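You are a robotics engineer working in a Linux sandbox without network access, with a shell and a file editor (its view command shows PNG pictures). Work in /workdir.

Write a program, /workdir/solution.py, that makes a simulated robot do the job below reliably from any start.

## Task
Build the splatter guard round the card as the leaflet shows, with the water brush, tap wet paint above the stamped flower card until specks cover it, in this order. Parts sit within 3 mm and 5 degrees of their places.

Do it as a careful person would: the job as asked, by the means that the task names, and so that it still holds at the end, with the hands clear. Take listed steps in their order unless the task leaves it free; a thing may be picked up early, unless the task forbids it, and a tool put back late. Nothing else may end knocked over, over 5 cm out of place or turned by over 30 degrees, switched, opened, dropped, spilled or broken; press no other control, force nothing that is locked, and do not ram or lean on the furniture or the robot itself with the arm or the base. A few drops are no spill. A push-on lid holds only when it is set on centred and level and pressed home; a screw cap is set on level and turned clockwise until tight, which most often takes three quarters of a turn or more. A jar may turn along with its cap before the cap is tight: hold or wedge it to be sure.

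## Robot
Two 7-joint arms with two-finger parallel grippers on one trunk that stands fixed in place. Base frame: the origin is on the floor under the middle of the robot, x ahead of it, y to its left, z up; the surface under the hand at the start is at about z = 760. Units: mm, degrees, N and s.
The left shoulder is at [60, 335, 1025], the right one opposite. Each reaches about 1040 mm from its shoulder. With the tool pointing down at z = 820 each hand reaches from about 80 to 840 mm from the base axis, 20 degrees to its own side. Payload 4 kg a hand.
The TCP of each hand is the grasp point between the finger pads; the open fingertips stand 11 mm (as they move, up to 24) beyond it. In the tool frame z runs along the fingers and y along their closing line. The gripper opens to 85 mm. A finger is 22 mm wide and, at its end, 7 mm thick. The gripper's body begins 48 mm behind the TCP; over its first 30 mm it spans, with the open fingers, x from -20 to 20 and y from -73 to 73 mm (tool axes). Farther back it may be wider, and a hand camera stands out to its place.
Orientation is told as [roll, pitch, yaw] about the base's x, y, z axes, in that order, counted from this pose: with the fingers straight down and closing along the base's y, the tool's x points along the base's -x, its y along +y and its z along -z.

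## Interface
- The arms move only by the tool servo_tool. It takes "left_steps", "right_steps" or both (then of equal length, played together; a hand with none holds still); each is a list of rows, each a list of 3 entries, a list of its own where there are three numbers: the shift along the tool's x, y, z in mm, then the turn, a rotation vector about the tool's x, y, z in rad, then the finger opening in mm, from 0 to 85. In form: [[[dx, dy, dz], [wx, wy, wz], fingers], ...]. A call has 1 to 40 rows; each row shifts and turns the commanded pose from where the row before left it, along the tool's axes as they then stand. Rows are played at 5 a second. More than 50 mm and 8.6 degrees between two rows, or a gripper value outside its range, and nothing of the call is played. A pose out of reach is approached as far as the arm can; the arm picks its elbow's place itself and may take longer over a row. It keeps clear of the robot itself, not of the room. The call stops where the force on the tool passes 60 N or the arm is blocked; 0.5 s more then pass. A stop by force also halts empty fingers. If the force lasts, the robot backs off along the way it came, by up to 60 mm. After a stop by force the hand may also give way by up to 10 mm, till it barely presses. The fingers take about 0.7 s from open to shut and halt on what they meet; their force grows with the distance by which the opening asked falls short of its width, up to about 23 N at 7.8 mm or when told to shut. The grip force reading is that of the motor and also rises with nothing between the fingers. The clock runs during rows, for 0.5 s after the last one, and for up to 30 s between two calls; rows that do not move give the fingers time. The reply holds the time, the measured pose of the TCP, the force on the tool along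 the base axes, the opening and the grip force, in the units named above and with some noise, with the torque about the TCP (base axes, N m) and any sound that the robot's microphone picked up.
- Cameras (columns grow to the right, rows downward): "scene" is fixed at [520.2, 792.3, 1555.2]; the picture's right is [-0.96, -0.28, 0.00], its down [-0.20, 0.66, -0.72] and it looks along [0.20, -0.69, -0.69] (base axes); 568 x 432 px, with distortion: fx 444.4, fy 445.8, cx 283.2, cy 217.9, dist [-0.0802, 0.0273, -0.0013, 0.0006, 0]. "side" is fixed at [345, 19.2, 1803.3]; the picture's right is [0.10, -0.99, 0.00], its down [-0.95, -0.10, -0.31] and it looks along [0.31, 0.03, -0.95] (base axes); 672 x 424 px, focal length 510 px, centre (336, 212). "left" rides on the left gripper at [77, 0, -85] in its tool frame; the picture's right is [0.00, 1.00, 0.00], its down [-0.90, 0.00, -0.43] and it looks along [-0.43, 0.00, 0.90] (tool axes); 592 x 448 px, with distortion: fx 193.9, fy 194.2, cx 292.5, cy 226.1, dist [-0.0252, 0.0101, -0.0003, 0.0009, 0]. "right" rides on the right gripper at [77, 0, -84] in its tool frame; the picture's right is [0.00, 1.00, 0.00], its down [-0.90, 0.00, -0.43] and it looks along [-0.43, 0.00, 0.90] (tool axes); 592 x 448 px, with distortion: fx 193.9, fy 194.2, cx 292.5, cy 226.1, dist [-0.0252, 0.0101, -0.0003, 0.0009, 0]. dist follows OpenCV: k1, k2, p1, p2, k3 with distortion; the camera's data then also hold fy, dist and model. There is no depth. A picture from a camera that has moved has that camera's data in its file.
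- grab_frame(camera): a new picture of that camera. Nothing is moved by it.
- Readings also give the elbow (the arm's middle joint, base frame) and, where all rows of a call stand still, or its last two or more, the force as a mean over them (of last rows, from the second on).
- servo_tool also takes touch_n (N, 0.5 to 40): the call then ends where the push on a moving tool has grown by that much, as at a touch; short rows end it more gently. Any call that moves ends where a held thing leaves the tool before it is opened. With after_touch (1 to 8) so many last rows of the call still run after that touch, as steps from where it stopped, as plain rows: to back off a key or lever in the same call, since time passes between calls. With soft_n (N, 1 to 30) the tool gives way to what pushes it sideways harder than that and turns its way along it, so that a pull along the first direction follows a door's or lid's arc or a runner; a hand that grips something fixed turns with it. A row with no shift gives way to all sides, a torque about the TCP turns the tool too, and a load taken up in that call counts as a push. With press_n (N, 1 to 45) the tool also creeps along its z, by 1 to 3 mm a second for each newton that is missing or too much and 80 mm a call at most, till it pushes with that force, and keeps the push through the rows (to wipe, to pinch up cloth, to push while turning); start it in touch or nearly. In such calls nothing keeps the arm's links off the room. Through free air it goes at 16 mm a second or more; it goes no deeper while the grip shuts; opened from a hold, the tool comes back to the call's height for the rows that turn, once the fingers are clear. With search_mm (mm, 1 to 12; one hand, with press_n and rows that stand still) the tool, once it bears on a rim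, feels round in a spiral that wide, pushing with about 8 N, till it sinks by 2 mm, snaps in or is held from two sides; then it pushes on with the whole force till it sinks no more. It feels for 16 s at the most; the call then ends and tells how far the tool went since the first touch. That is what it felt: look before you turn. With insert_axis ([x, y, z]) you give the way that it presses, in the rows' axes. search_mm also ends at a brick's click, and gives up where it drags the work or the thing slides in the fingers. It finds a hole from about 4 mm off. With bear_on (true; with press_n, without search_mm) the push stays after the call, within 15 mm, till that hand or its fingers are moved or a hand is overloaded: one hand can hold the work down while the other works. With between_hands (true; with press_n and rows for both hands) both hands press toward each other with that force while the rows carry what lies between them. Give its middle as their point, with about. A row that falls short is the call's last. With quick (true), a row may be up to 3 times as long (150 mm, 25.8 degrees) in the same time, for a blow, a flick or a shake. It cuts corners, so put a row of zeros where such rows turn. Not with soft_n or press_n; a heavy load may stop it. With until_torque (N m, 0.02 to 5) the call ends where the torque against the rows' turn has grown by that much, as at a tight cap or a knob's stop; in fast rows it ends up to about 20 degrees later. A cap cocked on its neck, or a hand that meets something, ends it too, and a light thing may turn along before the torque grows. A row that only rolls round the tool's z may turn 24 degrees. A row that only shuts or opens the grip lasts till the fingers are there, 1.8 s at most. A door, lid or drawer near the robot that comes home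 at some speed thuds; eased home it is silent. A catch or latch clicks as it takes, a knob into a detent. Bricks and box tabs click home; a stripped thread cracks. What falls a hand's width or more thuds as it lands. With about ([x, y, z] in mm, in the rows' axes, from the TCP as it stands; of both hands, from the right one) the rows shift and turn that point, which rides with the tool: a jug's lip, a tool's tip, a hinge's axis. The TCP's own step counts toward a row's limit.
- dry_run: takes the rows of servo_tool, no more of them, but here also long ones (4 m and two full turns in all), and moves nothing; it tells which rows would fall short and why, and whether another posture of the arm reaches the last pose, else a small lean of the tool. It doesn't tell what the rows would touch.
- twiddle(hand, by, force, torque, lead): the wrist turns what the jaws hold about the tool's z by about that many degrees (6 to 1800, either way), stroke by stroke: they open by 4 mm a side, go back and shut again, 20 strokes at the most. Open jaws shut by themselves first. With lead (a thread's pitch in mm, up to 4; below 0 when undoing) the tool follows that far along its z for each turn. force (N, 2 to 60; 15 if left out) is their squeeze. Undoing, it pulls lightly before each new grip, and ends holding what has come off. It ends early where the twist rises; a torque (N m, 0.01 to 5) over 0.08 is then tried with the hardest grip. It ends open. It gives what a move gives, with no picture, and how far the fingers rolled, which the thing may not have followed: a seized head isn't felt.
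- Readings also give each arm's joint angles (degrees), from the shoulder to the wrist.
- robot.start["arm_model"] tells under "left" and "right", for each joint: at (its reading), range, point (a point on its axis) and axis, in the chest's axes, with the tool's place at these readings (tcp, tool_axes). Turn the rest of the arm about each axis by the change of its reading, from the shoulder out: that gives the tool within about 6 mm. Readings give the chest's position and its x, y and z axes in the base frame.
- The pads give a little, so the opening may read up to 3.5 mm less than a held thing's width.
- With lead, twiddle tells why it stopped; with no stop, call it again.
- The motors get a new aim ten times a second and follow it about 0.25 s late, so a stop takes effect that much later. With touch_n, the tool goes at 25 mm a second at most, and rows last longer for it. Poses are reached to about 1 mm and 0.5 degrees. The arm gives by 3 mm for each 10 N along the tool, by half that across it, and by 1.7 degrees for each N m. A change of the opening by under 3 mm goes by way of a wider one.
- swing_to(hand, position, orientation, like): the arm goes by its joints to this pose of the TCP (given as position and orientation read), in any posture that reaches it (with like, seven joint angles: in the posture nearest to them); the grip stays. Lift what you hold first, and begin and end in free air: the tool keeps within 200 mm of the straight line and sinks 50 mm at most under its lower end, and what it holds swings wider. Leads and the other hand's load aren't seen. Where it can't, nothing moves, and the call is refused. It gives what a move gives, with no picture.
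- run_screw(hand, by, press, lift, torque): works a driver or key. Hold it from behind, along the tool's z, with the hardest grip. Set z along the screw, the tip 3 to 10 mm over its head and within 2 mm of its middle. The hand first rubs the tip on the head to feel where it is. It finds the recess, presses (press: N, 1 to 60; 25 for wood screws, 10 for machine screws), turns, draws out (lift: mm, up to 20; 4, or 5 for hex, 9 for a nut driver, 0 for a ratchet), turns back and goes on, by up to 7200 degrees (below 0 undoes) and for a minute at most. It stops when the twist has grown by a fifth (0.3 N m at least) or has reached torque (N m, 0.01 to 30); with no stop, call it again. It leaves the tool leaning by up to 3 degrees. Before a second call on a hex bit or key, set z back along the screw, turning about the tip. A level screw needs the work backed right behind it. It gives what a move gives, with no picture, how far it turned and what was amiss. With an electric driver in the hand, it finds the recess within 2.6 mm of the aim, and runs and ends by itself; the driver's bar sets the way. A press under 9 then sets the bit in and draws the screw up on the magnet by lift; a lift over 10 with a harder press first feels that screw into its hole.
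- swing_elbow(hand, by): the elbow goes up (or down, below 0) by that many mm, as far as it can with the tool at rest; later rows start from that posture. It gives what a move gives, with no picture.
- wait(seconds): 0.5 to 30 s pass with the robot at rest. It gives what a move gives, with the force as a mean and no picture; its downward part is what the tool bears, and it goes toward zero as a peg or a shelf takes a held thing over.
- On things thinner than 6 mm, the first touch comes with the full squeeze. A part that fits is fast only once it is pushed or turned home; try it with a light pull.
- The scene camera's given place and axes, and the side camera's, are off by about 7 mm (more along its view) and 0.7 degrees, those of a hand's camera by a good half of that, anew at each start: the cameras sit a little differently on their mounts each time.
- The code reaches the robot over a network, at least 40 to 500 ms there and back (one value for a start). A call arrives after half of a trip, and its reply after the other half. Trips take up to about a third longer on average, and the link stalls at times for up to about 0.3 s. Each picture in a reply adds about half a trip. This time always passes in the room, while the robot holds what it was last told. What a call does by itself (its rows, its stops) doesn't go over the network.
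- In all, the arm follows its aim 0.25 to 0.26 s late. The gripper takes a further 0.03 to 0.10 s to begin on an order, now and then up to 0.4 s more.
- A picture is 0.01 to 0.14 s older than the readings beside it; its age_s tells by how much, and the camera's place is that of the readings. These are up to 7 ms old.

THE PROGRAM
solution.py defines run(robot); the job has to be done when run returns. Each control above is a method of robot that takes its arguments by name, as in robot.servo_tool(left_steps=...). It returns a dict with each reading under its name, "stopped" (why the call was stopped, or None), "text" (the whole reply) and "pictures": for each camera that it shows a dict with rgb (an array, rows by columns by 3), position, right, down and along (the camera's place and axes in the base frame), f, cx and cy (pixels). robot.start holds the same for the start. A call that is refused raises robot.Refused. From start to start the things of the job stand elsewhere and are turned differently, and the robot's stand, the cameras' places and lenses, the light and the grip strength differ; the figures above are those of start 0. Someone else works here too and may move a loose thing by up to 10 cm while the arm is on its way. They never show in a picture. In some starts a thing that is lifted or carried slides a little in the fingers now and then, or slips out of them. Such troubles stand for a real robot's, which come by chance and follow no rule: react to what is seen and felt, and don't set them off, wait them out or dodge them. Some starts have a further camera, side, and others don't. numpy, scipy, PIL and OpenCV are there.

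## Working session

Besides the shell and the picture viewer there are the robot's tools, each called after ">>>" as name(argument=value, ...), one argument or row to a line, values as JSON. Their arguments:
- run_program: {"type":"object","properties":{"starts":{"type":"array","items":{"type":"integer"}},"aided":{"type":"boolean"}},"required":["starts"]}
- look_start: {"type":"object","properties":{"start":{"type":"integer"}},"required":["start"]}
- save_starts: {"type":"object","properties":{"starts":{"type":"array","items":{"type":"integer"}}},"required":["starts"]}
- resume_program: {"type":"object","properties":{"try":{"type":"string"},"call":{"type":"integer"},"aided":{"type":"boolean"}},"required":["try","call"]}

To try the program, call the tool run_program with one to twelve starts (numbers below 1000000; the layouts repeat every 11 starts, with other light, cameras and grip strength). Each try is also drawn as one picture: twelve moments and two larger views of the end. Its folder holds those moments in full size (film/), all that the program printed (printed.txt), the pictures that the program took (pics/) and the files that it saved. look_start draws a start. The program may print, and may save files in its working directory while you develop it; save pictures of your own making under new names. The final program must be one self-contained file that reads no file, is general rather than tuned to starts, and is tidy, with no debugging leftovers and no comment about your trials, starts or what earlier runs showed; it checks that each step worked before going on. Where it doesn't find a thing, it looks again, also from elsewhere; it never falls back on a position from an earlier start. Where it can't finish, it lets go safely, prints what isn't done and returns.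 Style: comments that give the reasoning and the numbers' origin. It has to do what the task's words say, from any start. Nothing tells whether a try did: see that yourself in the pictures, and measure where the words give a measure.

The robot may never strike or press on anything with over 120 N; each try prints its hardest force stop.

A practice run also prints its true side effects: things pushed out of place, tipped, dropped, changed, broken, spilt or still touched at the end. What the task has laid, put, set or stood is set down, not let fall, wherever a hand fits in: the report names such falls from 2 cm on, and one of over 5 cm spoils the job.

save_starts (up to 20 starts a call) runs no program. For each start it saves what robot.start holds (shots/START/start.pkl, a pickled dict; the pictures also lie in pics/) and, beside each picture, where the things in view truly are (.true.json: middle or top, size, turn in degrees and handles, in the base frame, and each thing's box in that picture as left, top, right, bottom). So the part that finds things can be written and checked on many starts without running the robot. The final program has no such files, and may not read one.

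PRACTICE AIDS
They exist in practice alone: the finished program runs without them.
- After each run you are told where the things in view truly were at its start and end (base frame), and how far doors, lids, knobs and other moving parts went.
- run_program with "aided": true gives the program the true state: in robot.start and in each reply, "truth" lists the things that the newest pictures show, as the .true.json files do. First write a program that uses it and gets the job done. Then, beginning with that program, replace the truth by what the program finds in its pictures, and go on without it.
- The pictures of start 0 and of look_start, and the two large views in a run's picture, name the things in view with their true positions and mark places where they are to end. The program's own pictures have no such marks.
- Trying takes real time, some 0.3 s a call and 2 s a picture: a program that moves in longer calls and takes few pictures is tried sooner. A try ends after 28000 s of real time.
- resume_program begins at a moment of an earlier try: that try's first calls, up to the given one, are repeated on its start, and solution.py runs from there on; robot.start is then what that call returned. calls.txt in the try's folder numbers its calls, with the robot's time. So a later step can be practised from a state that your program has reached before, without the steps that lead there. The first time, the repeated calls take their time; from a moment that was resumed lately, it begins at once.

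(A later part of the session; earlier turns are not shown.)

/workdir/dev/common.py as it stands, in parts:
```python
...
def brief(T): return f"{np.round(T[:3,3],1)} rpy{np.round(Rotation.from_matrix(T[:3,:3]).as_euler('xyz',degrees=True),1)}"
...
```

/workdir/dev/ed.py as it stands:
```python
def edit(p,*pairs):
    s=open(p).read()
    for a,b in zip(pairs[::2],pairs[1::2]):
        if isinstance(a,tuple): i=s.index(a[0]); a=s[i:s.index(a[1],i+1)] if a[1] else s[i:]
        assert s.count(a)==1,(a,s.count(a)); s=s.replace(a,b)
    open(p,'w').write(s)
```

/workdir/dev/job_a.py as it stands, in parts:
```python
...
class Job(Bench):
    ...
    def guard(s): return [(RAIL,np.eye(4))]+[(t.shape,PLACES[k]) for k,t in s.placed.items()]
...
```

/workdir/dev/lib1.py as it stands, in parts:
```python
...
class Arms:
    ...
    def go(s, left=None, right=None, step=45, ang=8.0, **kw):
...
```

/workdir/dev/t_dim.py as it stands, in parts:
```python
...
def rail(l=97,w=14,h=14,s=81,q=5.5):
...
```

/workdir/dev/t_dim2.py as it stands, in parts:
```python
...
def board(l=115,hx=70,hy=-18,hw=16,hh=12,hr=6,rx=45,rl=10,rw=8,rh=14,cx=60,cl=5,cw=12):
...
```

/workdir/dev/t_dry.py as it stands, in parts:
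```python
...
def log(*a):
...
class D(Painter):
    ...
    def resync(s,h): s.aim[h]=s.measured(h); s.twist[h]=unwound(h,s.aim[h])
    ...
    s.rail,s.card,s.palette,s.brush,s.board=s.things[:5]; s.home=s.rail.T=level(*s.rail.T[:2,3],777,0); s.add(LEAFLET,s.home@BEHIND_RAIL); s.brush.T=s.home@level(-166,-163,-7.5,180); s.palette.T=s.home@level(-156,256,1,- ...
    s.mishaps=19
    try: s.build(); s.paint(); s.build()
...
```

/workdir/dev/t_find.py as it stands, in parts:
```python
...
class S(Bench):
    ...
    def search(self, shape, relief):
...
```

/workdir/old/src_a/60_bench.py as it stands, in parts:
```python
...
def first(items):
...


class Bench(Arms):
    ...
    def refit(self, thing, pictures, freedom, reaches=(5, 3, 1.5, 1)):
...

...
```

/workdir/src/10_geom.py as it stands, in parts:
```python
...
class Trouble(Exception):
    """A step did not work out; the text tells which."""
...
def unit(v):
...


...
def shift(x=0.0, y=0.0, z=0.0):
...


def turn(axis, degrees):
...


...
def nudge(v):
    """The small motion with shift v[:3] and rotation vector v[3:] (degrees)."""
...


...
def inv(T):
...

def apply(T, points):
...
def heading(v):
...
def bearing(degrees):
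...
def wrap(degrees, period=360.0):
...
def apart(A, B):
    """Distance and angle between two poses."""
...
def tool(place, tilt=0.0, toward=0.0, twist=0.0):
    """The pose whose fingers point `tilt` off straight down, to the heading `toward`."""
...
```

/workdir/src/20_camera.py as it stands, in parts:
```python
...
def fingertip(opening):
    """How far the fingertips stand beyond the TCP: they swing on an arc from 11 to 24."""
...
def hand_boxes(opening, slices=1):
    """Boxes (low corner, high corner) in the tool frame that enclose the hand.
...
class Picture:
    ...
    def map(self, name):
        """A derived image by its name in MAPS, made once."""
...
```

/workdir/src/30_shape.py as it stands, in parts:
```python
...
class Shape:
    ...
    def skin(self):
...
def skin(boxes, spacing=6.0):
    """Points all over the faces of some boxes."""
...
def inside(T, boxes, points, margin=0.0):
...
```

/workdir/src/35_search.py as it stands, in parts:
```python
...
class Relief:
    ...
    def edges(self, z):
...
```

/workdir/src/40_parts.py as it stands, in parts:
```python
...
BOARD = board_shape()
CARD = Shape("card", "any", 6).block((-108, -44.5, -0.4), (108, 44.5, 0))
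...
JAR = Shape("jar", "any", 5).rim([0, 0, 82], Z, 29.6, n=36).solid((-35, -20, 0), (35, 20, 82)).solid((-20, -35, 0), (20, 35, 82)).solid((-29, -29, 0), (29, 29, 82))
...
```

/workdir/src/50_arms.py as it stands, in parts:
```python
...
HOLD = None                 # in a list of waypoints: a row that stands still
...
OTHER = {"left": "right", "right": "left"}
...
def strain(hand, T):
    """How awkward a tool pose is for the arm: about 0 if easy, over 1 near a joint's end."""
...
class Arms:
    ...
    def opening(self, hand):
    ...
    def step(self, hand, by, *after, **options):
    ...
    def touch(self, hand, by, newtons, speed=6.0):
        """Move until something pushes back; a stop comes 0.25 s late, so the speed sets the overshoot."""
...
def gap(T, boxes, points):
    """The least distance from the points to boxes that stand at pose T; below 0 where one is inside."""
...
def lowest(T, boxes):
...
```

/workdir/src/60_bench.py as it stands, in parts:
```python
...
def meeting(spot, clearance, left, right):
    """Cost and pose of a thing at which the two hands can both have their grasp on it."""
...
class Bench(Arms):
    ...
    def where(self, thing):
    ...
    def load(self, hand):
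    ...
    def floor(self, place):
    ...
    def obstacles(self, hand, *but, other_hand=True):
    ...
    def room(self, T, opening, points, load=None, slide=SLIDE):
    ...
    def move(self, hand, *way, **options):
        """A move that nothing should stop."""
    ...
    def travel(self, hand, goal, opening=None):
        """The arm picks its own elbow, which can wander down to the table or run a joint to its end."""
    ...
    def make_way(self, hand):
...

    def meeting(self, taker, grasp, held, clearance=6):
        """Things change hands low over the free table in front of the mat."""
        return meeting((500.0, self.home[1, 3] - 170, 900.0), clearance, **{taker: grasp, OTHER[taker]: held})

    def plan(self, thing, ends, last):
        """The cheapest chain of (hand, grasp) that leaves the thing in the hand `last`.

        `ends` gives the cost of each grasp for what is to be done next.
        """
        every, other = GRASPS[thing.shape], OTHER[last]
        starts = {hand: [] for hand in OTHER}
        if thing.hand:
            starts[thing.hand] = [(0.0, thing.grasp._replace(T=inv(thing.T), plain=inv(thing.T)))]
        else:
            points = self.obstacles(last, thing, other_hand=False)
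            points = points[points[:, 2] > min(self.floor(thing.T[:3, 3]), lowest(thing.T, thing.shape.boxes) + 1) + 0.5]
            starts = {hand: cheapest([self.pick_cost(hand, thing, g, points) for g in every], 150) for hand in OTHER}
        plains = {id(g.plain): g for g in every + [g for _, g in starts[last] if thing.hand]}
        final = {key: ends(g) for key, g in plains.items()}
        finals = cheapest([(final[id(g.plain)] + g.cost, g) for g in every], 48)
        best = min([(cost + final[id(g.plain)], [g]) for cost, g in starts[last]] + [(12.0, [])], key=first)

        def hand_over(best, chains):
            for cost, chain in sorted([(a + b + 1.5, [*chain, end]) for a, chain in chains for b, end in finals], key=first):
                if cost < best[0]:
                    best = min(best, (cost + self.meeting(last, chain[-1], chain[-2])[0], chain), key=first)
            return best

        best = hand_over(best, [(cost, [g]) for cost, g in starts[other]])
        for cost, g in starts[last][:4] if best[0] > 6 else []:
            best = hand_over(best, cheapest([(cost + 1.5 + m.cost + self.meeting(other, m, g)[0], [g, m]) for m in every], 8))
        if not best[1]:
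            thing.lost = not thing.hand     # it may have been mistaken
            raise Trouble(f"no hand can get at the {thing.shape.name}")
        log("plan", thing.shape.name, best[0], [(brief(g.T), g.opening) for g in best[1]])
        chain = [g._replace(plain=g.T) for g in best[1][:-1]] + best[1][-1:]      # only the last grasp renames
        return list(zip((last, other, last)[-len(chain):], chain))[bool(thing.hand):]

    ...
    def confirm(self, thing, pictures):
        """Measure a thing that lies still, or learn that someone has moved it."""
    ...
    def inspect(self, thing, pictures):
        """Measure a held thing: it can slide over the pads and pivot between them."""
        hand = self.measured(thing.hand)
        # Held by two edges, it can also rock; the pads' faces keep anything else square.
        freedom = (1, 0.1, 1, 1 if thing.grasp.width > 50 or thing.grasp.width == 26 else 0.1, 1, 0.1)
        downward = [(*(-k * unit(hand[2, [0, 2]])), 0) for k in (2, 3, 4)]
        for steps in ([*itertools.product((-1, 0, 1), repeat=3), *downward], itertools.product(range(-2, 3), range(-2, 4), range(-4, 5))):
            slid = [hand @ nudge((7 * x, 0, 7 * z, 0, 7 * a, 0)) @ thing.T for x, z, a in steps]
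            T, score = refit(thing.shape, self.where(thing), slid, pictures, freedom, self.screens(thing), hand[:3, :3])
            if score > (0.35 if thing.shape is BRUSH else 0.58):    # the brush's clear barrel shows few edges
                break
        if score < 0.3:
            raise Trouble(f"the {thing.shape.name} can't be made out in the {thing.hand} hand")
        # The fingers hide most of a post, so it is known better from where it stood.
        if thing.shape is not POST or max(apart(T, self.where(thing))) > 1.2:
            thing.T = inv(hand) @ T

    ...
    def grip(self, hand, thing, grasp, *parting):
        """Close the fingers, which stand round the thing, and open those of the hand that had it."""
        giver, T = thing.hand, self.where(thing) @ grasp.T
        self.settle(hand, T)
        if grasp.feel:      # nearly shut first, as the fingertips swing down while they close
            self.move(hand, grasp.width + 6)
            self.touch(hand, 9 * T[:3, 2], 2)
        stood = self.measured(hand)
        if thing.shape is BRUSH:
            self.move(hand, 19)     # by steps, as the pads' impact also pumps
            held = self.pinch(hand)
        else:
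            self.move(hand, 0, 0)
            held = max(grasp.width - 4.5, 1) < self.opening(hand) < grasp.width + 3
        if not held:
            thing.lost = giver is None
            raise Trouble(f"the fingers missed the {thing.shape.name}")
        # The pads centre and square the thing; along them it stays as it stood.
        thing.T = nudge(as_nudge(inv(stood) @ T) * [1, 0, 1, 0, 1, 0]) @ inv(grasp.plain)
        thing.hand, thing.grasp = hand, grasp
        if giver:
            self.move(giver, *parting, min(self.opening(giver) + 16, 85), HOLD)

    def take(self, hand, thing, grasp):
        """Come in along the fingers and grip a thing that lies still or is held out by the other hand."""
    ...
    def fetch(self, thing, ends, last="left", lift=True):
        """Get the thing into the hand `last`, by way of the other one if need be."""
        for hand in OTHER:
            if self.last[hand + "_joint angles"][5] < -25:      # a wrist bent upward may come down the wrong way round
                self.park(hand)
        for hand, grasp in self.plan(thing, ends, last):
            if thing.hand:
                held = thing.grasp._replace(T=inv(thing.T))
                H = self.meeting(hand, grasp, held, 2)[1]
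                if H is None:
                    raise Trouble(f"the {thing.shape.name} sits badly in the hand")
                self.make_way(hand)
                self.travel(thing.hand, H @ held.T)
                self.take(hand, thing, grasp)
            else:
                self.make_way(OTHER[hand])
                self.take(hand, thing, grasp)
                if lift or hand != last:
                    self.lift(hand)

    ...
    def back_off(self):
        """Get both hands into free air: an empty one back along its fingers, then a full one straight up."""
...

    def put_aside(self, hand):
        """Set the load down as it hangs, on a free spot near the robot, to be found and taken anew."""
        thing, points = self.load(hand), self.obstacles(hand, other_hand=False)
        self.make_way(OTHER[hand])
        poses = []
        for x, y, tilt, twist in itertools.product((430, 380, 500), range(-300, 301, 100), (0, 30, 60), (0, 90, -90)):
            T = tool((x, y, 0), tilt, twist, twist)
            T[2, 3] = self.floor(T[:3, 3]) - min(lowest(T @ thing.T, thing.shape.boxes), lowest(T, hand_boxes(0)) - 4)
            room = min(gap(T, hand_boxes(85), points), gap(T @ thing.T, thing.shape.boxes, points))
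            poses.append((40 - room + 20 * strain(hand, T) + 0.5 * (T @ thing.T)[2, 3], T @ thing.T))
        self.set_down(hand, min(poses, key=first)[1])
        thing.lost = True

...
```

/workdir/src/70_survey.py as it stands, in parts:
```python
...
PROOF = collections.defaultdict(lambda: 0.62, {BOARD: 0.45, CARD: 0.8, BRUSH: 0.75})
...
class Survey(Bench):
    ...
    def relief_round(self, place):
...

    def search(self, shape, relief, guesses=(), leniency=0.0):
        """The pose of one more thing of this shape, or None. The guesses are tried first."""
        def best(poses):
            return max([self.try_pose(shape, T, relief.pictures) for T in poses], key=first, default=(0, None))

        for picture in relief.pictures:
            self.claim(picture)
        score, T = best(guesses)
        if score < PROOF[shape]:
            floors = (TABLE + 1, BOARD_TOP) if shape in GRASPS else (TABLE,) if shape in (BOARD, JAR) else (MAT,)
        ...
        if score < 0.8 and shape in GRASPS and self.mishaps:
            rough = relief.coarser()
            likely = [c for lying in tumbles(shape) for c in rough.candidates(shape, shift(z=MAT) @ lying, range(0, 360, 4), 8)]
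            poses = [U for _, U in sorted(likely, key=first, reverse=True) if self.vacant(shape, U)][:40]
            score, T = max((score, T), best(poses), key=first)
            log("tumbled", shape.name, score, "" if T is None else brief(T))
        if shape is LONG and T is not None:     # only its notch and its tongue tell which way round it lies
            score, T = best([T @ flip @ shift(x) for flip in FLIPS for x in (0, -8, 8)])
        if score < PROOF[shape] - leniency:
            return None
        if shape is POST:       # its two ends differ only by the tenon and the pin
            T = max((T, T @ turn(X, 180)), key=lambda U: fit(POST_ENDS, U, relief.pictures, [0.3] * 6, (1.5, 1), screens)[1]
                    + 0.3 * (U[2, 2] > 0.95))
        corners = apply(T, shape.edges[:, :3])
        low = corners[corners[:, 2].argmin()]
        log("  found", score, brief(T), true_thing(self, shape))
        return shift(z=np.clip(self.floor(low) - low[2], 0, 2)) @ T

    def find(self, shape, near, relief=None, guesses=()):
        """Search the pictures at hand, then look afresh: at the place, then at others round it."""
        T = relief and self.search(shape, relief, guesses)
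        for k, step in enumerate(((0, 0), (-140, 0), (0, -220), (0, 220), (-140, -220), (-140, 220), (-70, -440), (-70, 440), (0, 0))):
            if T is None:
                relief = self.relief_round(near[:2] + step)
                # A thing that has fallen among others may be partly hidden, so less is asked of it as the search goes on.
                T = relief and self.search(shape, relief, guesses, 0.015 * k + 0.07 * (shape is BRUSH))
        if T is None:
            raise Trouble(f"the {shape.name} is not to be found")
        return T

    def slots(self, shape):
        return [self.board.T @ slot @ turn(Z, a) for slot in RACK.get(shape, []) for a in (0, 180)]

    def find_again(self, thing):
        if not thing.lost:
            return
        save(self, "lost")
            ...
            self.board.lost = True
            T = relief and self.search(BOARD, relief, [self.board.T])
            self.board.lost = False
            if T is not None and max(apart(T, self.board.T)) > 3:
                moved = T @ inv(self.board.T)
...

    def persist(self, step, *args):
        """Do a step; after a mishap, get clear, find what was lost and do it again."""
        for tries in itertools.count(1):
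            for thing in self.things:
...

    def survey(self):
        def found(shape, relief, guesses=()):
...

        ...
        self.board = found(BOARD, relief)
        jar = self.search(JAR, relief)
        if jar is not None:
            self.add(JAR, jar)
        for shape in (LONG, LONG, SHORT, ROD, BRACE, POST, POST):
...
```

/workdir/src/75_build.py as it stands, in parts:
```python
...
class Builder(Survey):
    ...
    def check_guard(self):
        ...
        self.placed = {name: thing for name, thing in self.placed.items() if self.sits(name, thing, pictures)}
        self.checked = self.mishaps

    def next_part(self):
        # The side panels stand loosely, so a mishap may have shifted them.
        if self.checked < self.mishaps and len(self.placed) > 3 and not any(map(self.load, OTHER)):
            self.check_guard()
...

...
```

```bash
cd /workdir; python3 - <<'E'
exec(open('dev/ed.py').read())
edit('src/70_survey.py',
'''guesses=(), leniency=0.0):
        """The pose of one more thing of this shape, or None. The guesses are tried first."""''','''guesses=()):
        """The proof and the pose of one more thing of this shape. The guesses are tried first."""''',
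'''        if score < PROOF[shape] - leniency:
            return None
''','''        if not score:
            return 0, None
''',
'return shift(z=np.clip(self.floor(low) - low[2], 0, 2)) @ T','return score, shift(z=np.clip(self.floor(low) - low[2], 0, 2)) @ T',
('        T = relief and self.search(shape, relief, guesses)\n        for k','    def slots'),
'''        best = self.search(shape, relief, guesses) if relief else (0, None)
        steps = [(0, 0), (-140, 0), (0, -220), (0, 220), (-140, -220), (-140, 220), (-70, -440), (-70, 440)]
        # A thing that has fallen among others may be partly hidden, so less is asked of it as the search goes on.
        while best[0] < PROOF[shape] - 0.025 * min(8 - len(steps), 6):
            if not steps:
                raise Trouble(f"the {shape.name} is not to be found")
            relief = self.relief_round(near[:2] + steps.pop(0))
            if relief:
                best = max(best, self.search(shape, relief, guesses), key=first)
        return best[1]

''',
'''            T = relief and self.search(BOARD, relief, [self.board.T])
''','''            score, T = self.search(BOARD, relief, [self.board.T]) if relief else (0, None)
''',
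'if T is not None and max(apart(T, self.board.T)) > 3:','if score > PROOF[BOARD] and max(apart(T, self.board.T)) > 3:',
'''        jar = self.search(JAR, relief)
        if jar is not None:
''','''        score, jar = self.search(JAR, relief)
        if score > PROOF[JAR]:
''',
('        for tries in itertools.count(1):','    def survey'),'''        stuck = 0
        for tries in itertools.count(1):
            for thing in self.things:
                self.find_again(thing)
            try:
                return step(*args)
            except (Trouble, self.robot.Refused) as trouble:
                print(f"Mishap: {trouble}.")
                log("MISHAP", trouble)
                self.mishaps += 1
                self.back_off()
                if tries == 10 or self.mishaps > 25:
                    raise
            # Three failures in a row with a thing in hand may lie with the way that it is held.
            stuck = stuck + 1 if any(map(self.load, OTHER)) else 0
            for hand in OTHER:
                if stuck % 3 == 0 and self.load(hand):
                    with contextlib.suppress(Trouble):
                        self.put_aside(hand)

''')
edit('src/60_bench.py',
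('    def meeting(self, taker','    def plan'),'''    def meeting(self, thing, taker, grasp, held, clearance=6, height=880):
        """Things change hands low and near where they were picked up, but never over the guard."""
        spot = 500, np.clip(self.where(thing)[1, 3] - 20, -150, self.home[1, 3] - 170), height
        return meeting(spot, clearance, **{taker: grasp, OTHER[taker]: held})

    def offer(self, thing, taker, grasp):
        """Hold the thing out to the other hand."""
        held, points = thing.grasp._replace(T=inv(thing.T)), self.obstacles(taker, other_hand=False)
        for height in range(860, 1000, 20):
            H = self.meeting(thing, taker, grasp, held, 2, height)[1]
            if H is None:
                raise Trouble(f"the {thing.shape.name} sits badly in the hand")
            if min(self.room(H @ held.T, held.opening, points, thing), self.room(H @ grasp.T, grasp.opening, points)) > 20:
                break
        self.make_way(taker)
        self.travel(thing.hand, H @ held.T)

''',
'self.meeting(last, chain[-1]','self.meeting(thing, last, chain[-1]','self.meeting(other, m, g)','self.meeting(thing, other, m, g)',
'for g in every], 48)','for g in every if not g.feel], 48)','for m in every], 8))','for m in every if not m.feel], 8))',
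'''            thing.lost = not thing.hand     # it may have been mistaken
''','''            if not thing.hand:
                self.drag_clear(thing)
''',
('                held = thing.grasp._replace(T=inv(thing.T))\n                H =','                self.take(hand, thing, grasp)\n            else'),'''                self.offer(thing, hand, grasp)
''',
('        freedom = (1, 0.1, 1, 1 if thing','            T, score = refit(thing.shape, self.where'),'''        rocks = thing.grasp.width > 50 or thing.grasp.width == 26
        freedom = (1, 0.1, 1, 1 if rocks else 0.1, 1, 0.1)
        # Rival poses, in steps of 7 mm and 7 degrees: first the likely ones, then all.
        likely = [(x, 0, z, 0, a, 0) for x, z, a in itertools.product((-1, 0, 1), repeat=3)]
        likely += [(*(-k * unit(hand[2, :3] * (1, 0, 1))), 0, 0, 0) for k in (2, 3, 4)]
        likely += [(0, 0, 0, k, 0, 0) for k in (-3, -2, -1, 1, 2, 3) if rocks]
        for steps in (likely, itertools.product(range(-2, 3), [0], range(-2, 4), [0], range(-4, 5), [0])):
            slid = [hand @ shift(z=12) @ nudge(7 * np.array(step)) @ shift(z=-12) @ thing.T for step in steps]
''',
'''            self.move(hand, 0, 0)
            held = max(grasp.width - 4.5, 1) < self.opening(hand) < grasp.width + 3''','''            self.go(hand, 0, 0)
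            held = max(grasp.width - 4.5, 1) < self.opening(hand) < grasp.width + (6 if giver else 3.5)''',
'''    def put_aside(self''','''    def drag(self, thing, motions, opening=0):
        """Press the fingertips on a thing and draw it along, by the first of the motions that a hand has room for."""
        own, points = apply(thing.T, thing.shape.skin), self.obstacles("left", thing, other_hand=False)
        tops = [p for p in own[::5] if own[np.linalg.norm((own - p)[:, :2], axis=1) < 14, 2].max() < p[2] + 5]
        length = thing.shape.skin[:, 0].max()
        spots = [min(tops, key=lambda p: np.linalg.norm(p - apply(thing.T, k * length * X) - 10 * Z)) for k in (0, -0.4, 0.4, -0.8, 0.8)]
        thing.lost = True
        for motion, spot, twist, hand in itertools.product(motions, spots, range(-90, 90, 15), OTHER):
            T = tool(spot + fingertip(opening) * Z, twist=wrap(heading(thing.T[:3, 0]) + twist, 180))
            way = [shift(z=50) @ T, T, shift(*(motion @ T - T)[:3, 3] / 2) @ T, motion @ T]
            if all(strain(hand, U) < 1.2 and gap(U, hand_boxes(opening, 3), points) > 3 for U in way):
                log("drag", thing.shape.name, hand, brief(T), brief(motion @ T))
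                self.make_way(OTHER[hand])
                self.travel(hand, way[0], opening)
                self.move(hand, shift(z=12) @ T, HOLD, step=10)
                if self.touch(hand, (0, 0, -18), 2):
                    self.go(hand, motion @ self.aim[hand], step=5, swing=3, press_n=3)      # under what slides the mat
                    self.resync(hand)
                self.move(hand, shift(z=60) @ self.aim[hand], step=10)
                return

    def drag_clear(self, thing):
        """Draw a thing that is hemmed in 70 mm along, where it runs into least and ends up most in the open."""
        points, boxes = self.obstacles("left", thing, other_hand=False), thing.shape.boxes
        points = points[(points[:, 2] > lowest(thing.T, boxes) + 2) & inside(thing.T, boxes, points, 110)]

        def cost(way):
            met = np.any([inside(shift(*(far * way)) @ thing.T, boxes, points) for far in np.arange(6, 70, 2.5)], 0)
            return 5 * met.sum() + inside(shift(*(70 * way)) @ thing.T, boxes, points, 35).sum()

        ways = [bearing(heading(thing.T[:3, 0]) + a) for a in range(0, 360, 30)]
        self.drag(thing, [shift(*(70 * way)) for way in sorted(ways, key=cost) if thing.T[0, 3] + 70 * way[0] > 400][:5])

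    def put_aside(self''')
edit('src/75_build.py','''    def next_part(self):''','''    def centre_card(self):
        """Something may have pushed the card: draw it back if it is not well within the guard's place."""
        place = self.rail.T @ shift(-133, 0, -13.6)
        for _ in range(3):
            off = apply(inv(place) @ self.card.T, CARD.edges[:, :3])
            log("card", brief(self.card.T), np.abs(off).max(0))
            if (np.abs(off[:, :2]) < (128, 68)).all():
                return
            goal = place @ turn(Z, 180 * (place[:3, 0] @ self.card.T[:3, 0] < 0))
            self.drag(self.card, [goal @ inv(self.card.T)], 60)
            self.find_again(self.card)
        raise Trouble("the card does not lie within the guard")

    def next_part(self):''',
'''        self.checked = self.mishaps
''','''        self.confirm(self.card, pictures[:1])
        self.centre_card()
        self.checked = self.mishaps
''',
'''        # The side panels stand loosely, so a mishap may have shifted them.
        if self.checked < self.mishaps and len(self.placed) > 3 and''','''        # The card and the side panels lie loose, so a mishap may have shifted them.
        if self.checked < self.mishaps and len(self.placed) > 2 and''')
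E
sed -i 's/s.mishaps=19/s.mishaps=s.checked=24/' dev/t_dry.py
(python3 dev/t_dry.py 11 12 13 14 15 > /tmp/o1 2>&1 &) ; python3 dev/t_dry.py 16 17 18 19 20 21 >/tmp/o2 2>&1; cat /tmp/o1 /tmp/o2 | grep -v "Gimbal\|for hand" | sed 's/(-\?[0-9]*, [0-9]*)h[0-9]* //g'; cat dev/t_find.py | head -20
```

```text
11 | post 0.1/1 | post 0.1/1 | short 2.2/2 | long  0.2/1 | long  0.2/1 | brace 7.6/3 | rod 0.7/1 | brush 2.8/2 | brush 2.7/2 == 715s 102 pics cpu 30
12 | post 4.4/2 | post 0.0/1 | short 2.2/2 | long  0.1/1 | long  0.1/1 | brace 5.1/2 TIGHT left -1 ['next_part', 'set_in', 'travel'] | rod 0.5/1 | brush 2.6/2 | brush 2.6/2 == 712s 102 pics cpu 22
13 | post 3.1/2 | post 1.8/1 | short 2.2/2 | long  0.2/1 | long  0.2/1 | brace 3.2/2 TIGHT left -0 ['next_part', 'set_in', 'travel'] | rod 1.4/1 | brush 2.4/2 | brush 2.4/2 == 721s 102 pics cpu 17
14 | post 2.9/2 | post 0.3/1 | short 2.2/2 | long  0.1/1 | long  0.2/1 | brace 5.1/2 TIGHT left -1 ['next_part', 'set_in', 'travel'] | rod 1.0/1 | brush 2.4/2 | brush 2.4/2 TIGHT right -5 ['put_back', 'set_down', 'travel'] == 701s 102 pics cpu 22
15 | post 0.1/1 | post 0.2/1 | short 2.2/2 | long  0.1/1 | long  0.2/1 | brace 5.4/2 TIGHT left -0 ['next_part', 'set_in', 'travel'] | rod 0.9/1 | brush 2.6/2 | brush 2.6/2 TIGHT right -6 ['put_back', 'set_down', 'travel'] == 699s 100 pics cpu 23
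16 | post 0.0/1 | post 2.9/2 TIGHT left -5 ['next_part', 'set_in', 'travel'] | short 2.2/2 | long  0.1/1 | long  0.1/1 | brace 3.3/2 TIGHT left -1 ['next_part', 'set_in', 'travel'] | rod 0.6/1 | brush 2.4/2 | brush 2.4/2 == 713s 102 pics cpu 23
17 | post 1.2/1 TIGHT left -0 ['next_part', 'set_in', 'travel'] | post 0.2/1 | short 2.2/2 | long  0.1/1 | long  0.1/1 | brace 5.2/2 | rod 0.8/1 | brush 2.4/2 | brush 2.4/2 == 698s 100 pics cpu 22
18 | post 2.9/2 TIGHT left -5 ['next_part', 'set_in', 'travel'] | post 0.1/1 | short 2.2/2 | long  0.2/1 | long  0.3/1 | brace 5.2/2 TIGHT left -0 ['next_part', 'set_in', 'travel'] | rod 1.2/1 | brush 2.5/2 | brush 2.4/2 TIGHT right -3 ['put_back', 'set_down', 'travel'] == 710s 102 pics cpu 23
19 | post 0.2/1 | post 3.0/2 TIGHT left -5 ['next_part', 'set_in', 'travel'] | short 2.2/2 | long  0.1/1 | long  0.1/1 | brace 3.2/2 | rod 0.5/1 | brush 2.6/2 | brush 2.6/2 == 714s 102 pics cpu 22
20 | post 2.9/2 | post 0.2/1 | short 2.2/2 | long  0.2/1 | long  0.2/1 | brace 5.1/2 TIGHT left -1 ['next_part', 'set_in', 'travel'] | rod 1.2/1 | brush 2.4/2 | brush 2.4/2 == 706s 102 pics cpu 24
21 | post 0.3/1 | post 1.3/1 TIGHT left -2 ['next_part', 'set_in', 'travel'] | short 2.2/2 | long  0.1/1 | long  0.1/1 | brace 3.1/2 TIGHT left -0 ['next_part', 'set_in', 'travel'] | rod 0.6/1 | brush 2.4/2 | brush 2.4/2 TIGHT right -1 ['put_back', 'set_down', 'travel'] == 690s 100 pics cpu 25
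exec(open('/workdir/dev/common.py').read())
W={RAIL:'rail',CARD:'card',PALETTE:'palette',BRUSH:'brush',BOARD:'board',JAR:'jar',LONG:'long',SHORT:'short',ROD:'rod',BRACE:'brace',POST:'post'}
def err(sh,T,tr):
    ts=[t for t in tr if W[sh] in t['name']]
    if not ts: return ''
    c=apply(T,[0,0,1.5*(sh is POST)])
    t=min(ts,key=lambda t:np.linalg.norm(t['centre']-c)); e=c-t['centre']
    return f"{np.hypot(*e[:2]):.0f}"+(f",z{e[2]:.0f},t{angle(T[:3,2],Z):.0f}/{t['tilt']},h{heading(T[:3,2]):.0f}" if sh is POST else f",y{heading(T[:3,0]):.0f}")
class S(Bench):
    def vacant(self, shape, T):
        inner = apply(T, 0.7 * shape.skin[::7] + 0.3 * shape.skin.mean(0))
        for U, boxes in [(self.where(t), t.shape.boxes) for t in self.things]:
            local = apply(inv(U), inner)[:, None]
            if ((local > boxes[:, 0] - 1) & (local < boxes[:, 1] + 1)).all(2).any(1).mean() > 0.25:
                return False
        return True
    def search(self, shape, relief):
        guesses = [self.board.T @ at @ end for at in RACK.get(shape, []) for end in (FLAT,turn(Z,180))]
        for U, yaws in RESTS[shape]*(shape not in RACK):
            for z in ((TABLE,) if shape in (BOARD,JAR) else (MAT,) if shape in (RAIL,CARD,PALETTE,BRUSH) else (TABLE+1,BOARD_TOP)):
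```

```bash
cd /workdir; ls; wc -l src/*; cat dev/mk.sh; cat dev/main_f.py; cat dev/final.py; free -m
```

```text
__pycache__
dev
old
pics
runs
shots
solution.py
src
start0
view
   115 src/10_geom.py
   287 src/20_camera.py
   201 src/30_shape.py
    88 src/35_search.py
    91 src/40_parts.py
    35 src/45_rests.py
   169 src/50_arms.py
    89 src/55_grasps.py
   444 src/60_bench.py
   210 src/70_survey.py
   203 src/75_build.py
   198 src/80_paint.py
    16 src/90_run.py
  2146 total
#!/bin/sh
# mk.sh file... : dev build
cd /workdir; cat src/[1-9]*.py dev/devkit.py "$@" > solution.py; python3 -m py_compile solution.py
import traceback
_run=run
def run(robot):
    try: _run(Spy(robot))
    except Exception: log(traceback.format_exc()); raise
import glob,re,subprocess
s=''.join(open(f).read().strip('\n')+'\n\n\n' for f in sorted(glob.glob('/workdir/src/[0-9]*.py')))
s='\n'.join(l for l in s.split('\n') if not re.match(r'\s*(log|log_specks|save)\(',l)).strip('\n')+'\n'
assert not re.search(r'(?<![\w.])(log|save|brief|true_\w+|traceback)\(',s)
open('/workdir/solution.py','w').write(s); compile(s,'solution.py','exec'); print(len(s.split('\n')),'lines; widest',max(map(len,s.split('\n'))))
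               total        used        free      shared  buff/cache   available
Mem:            3984         352        3490          13         368        3632
Swap:              0           0           0
```

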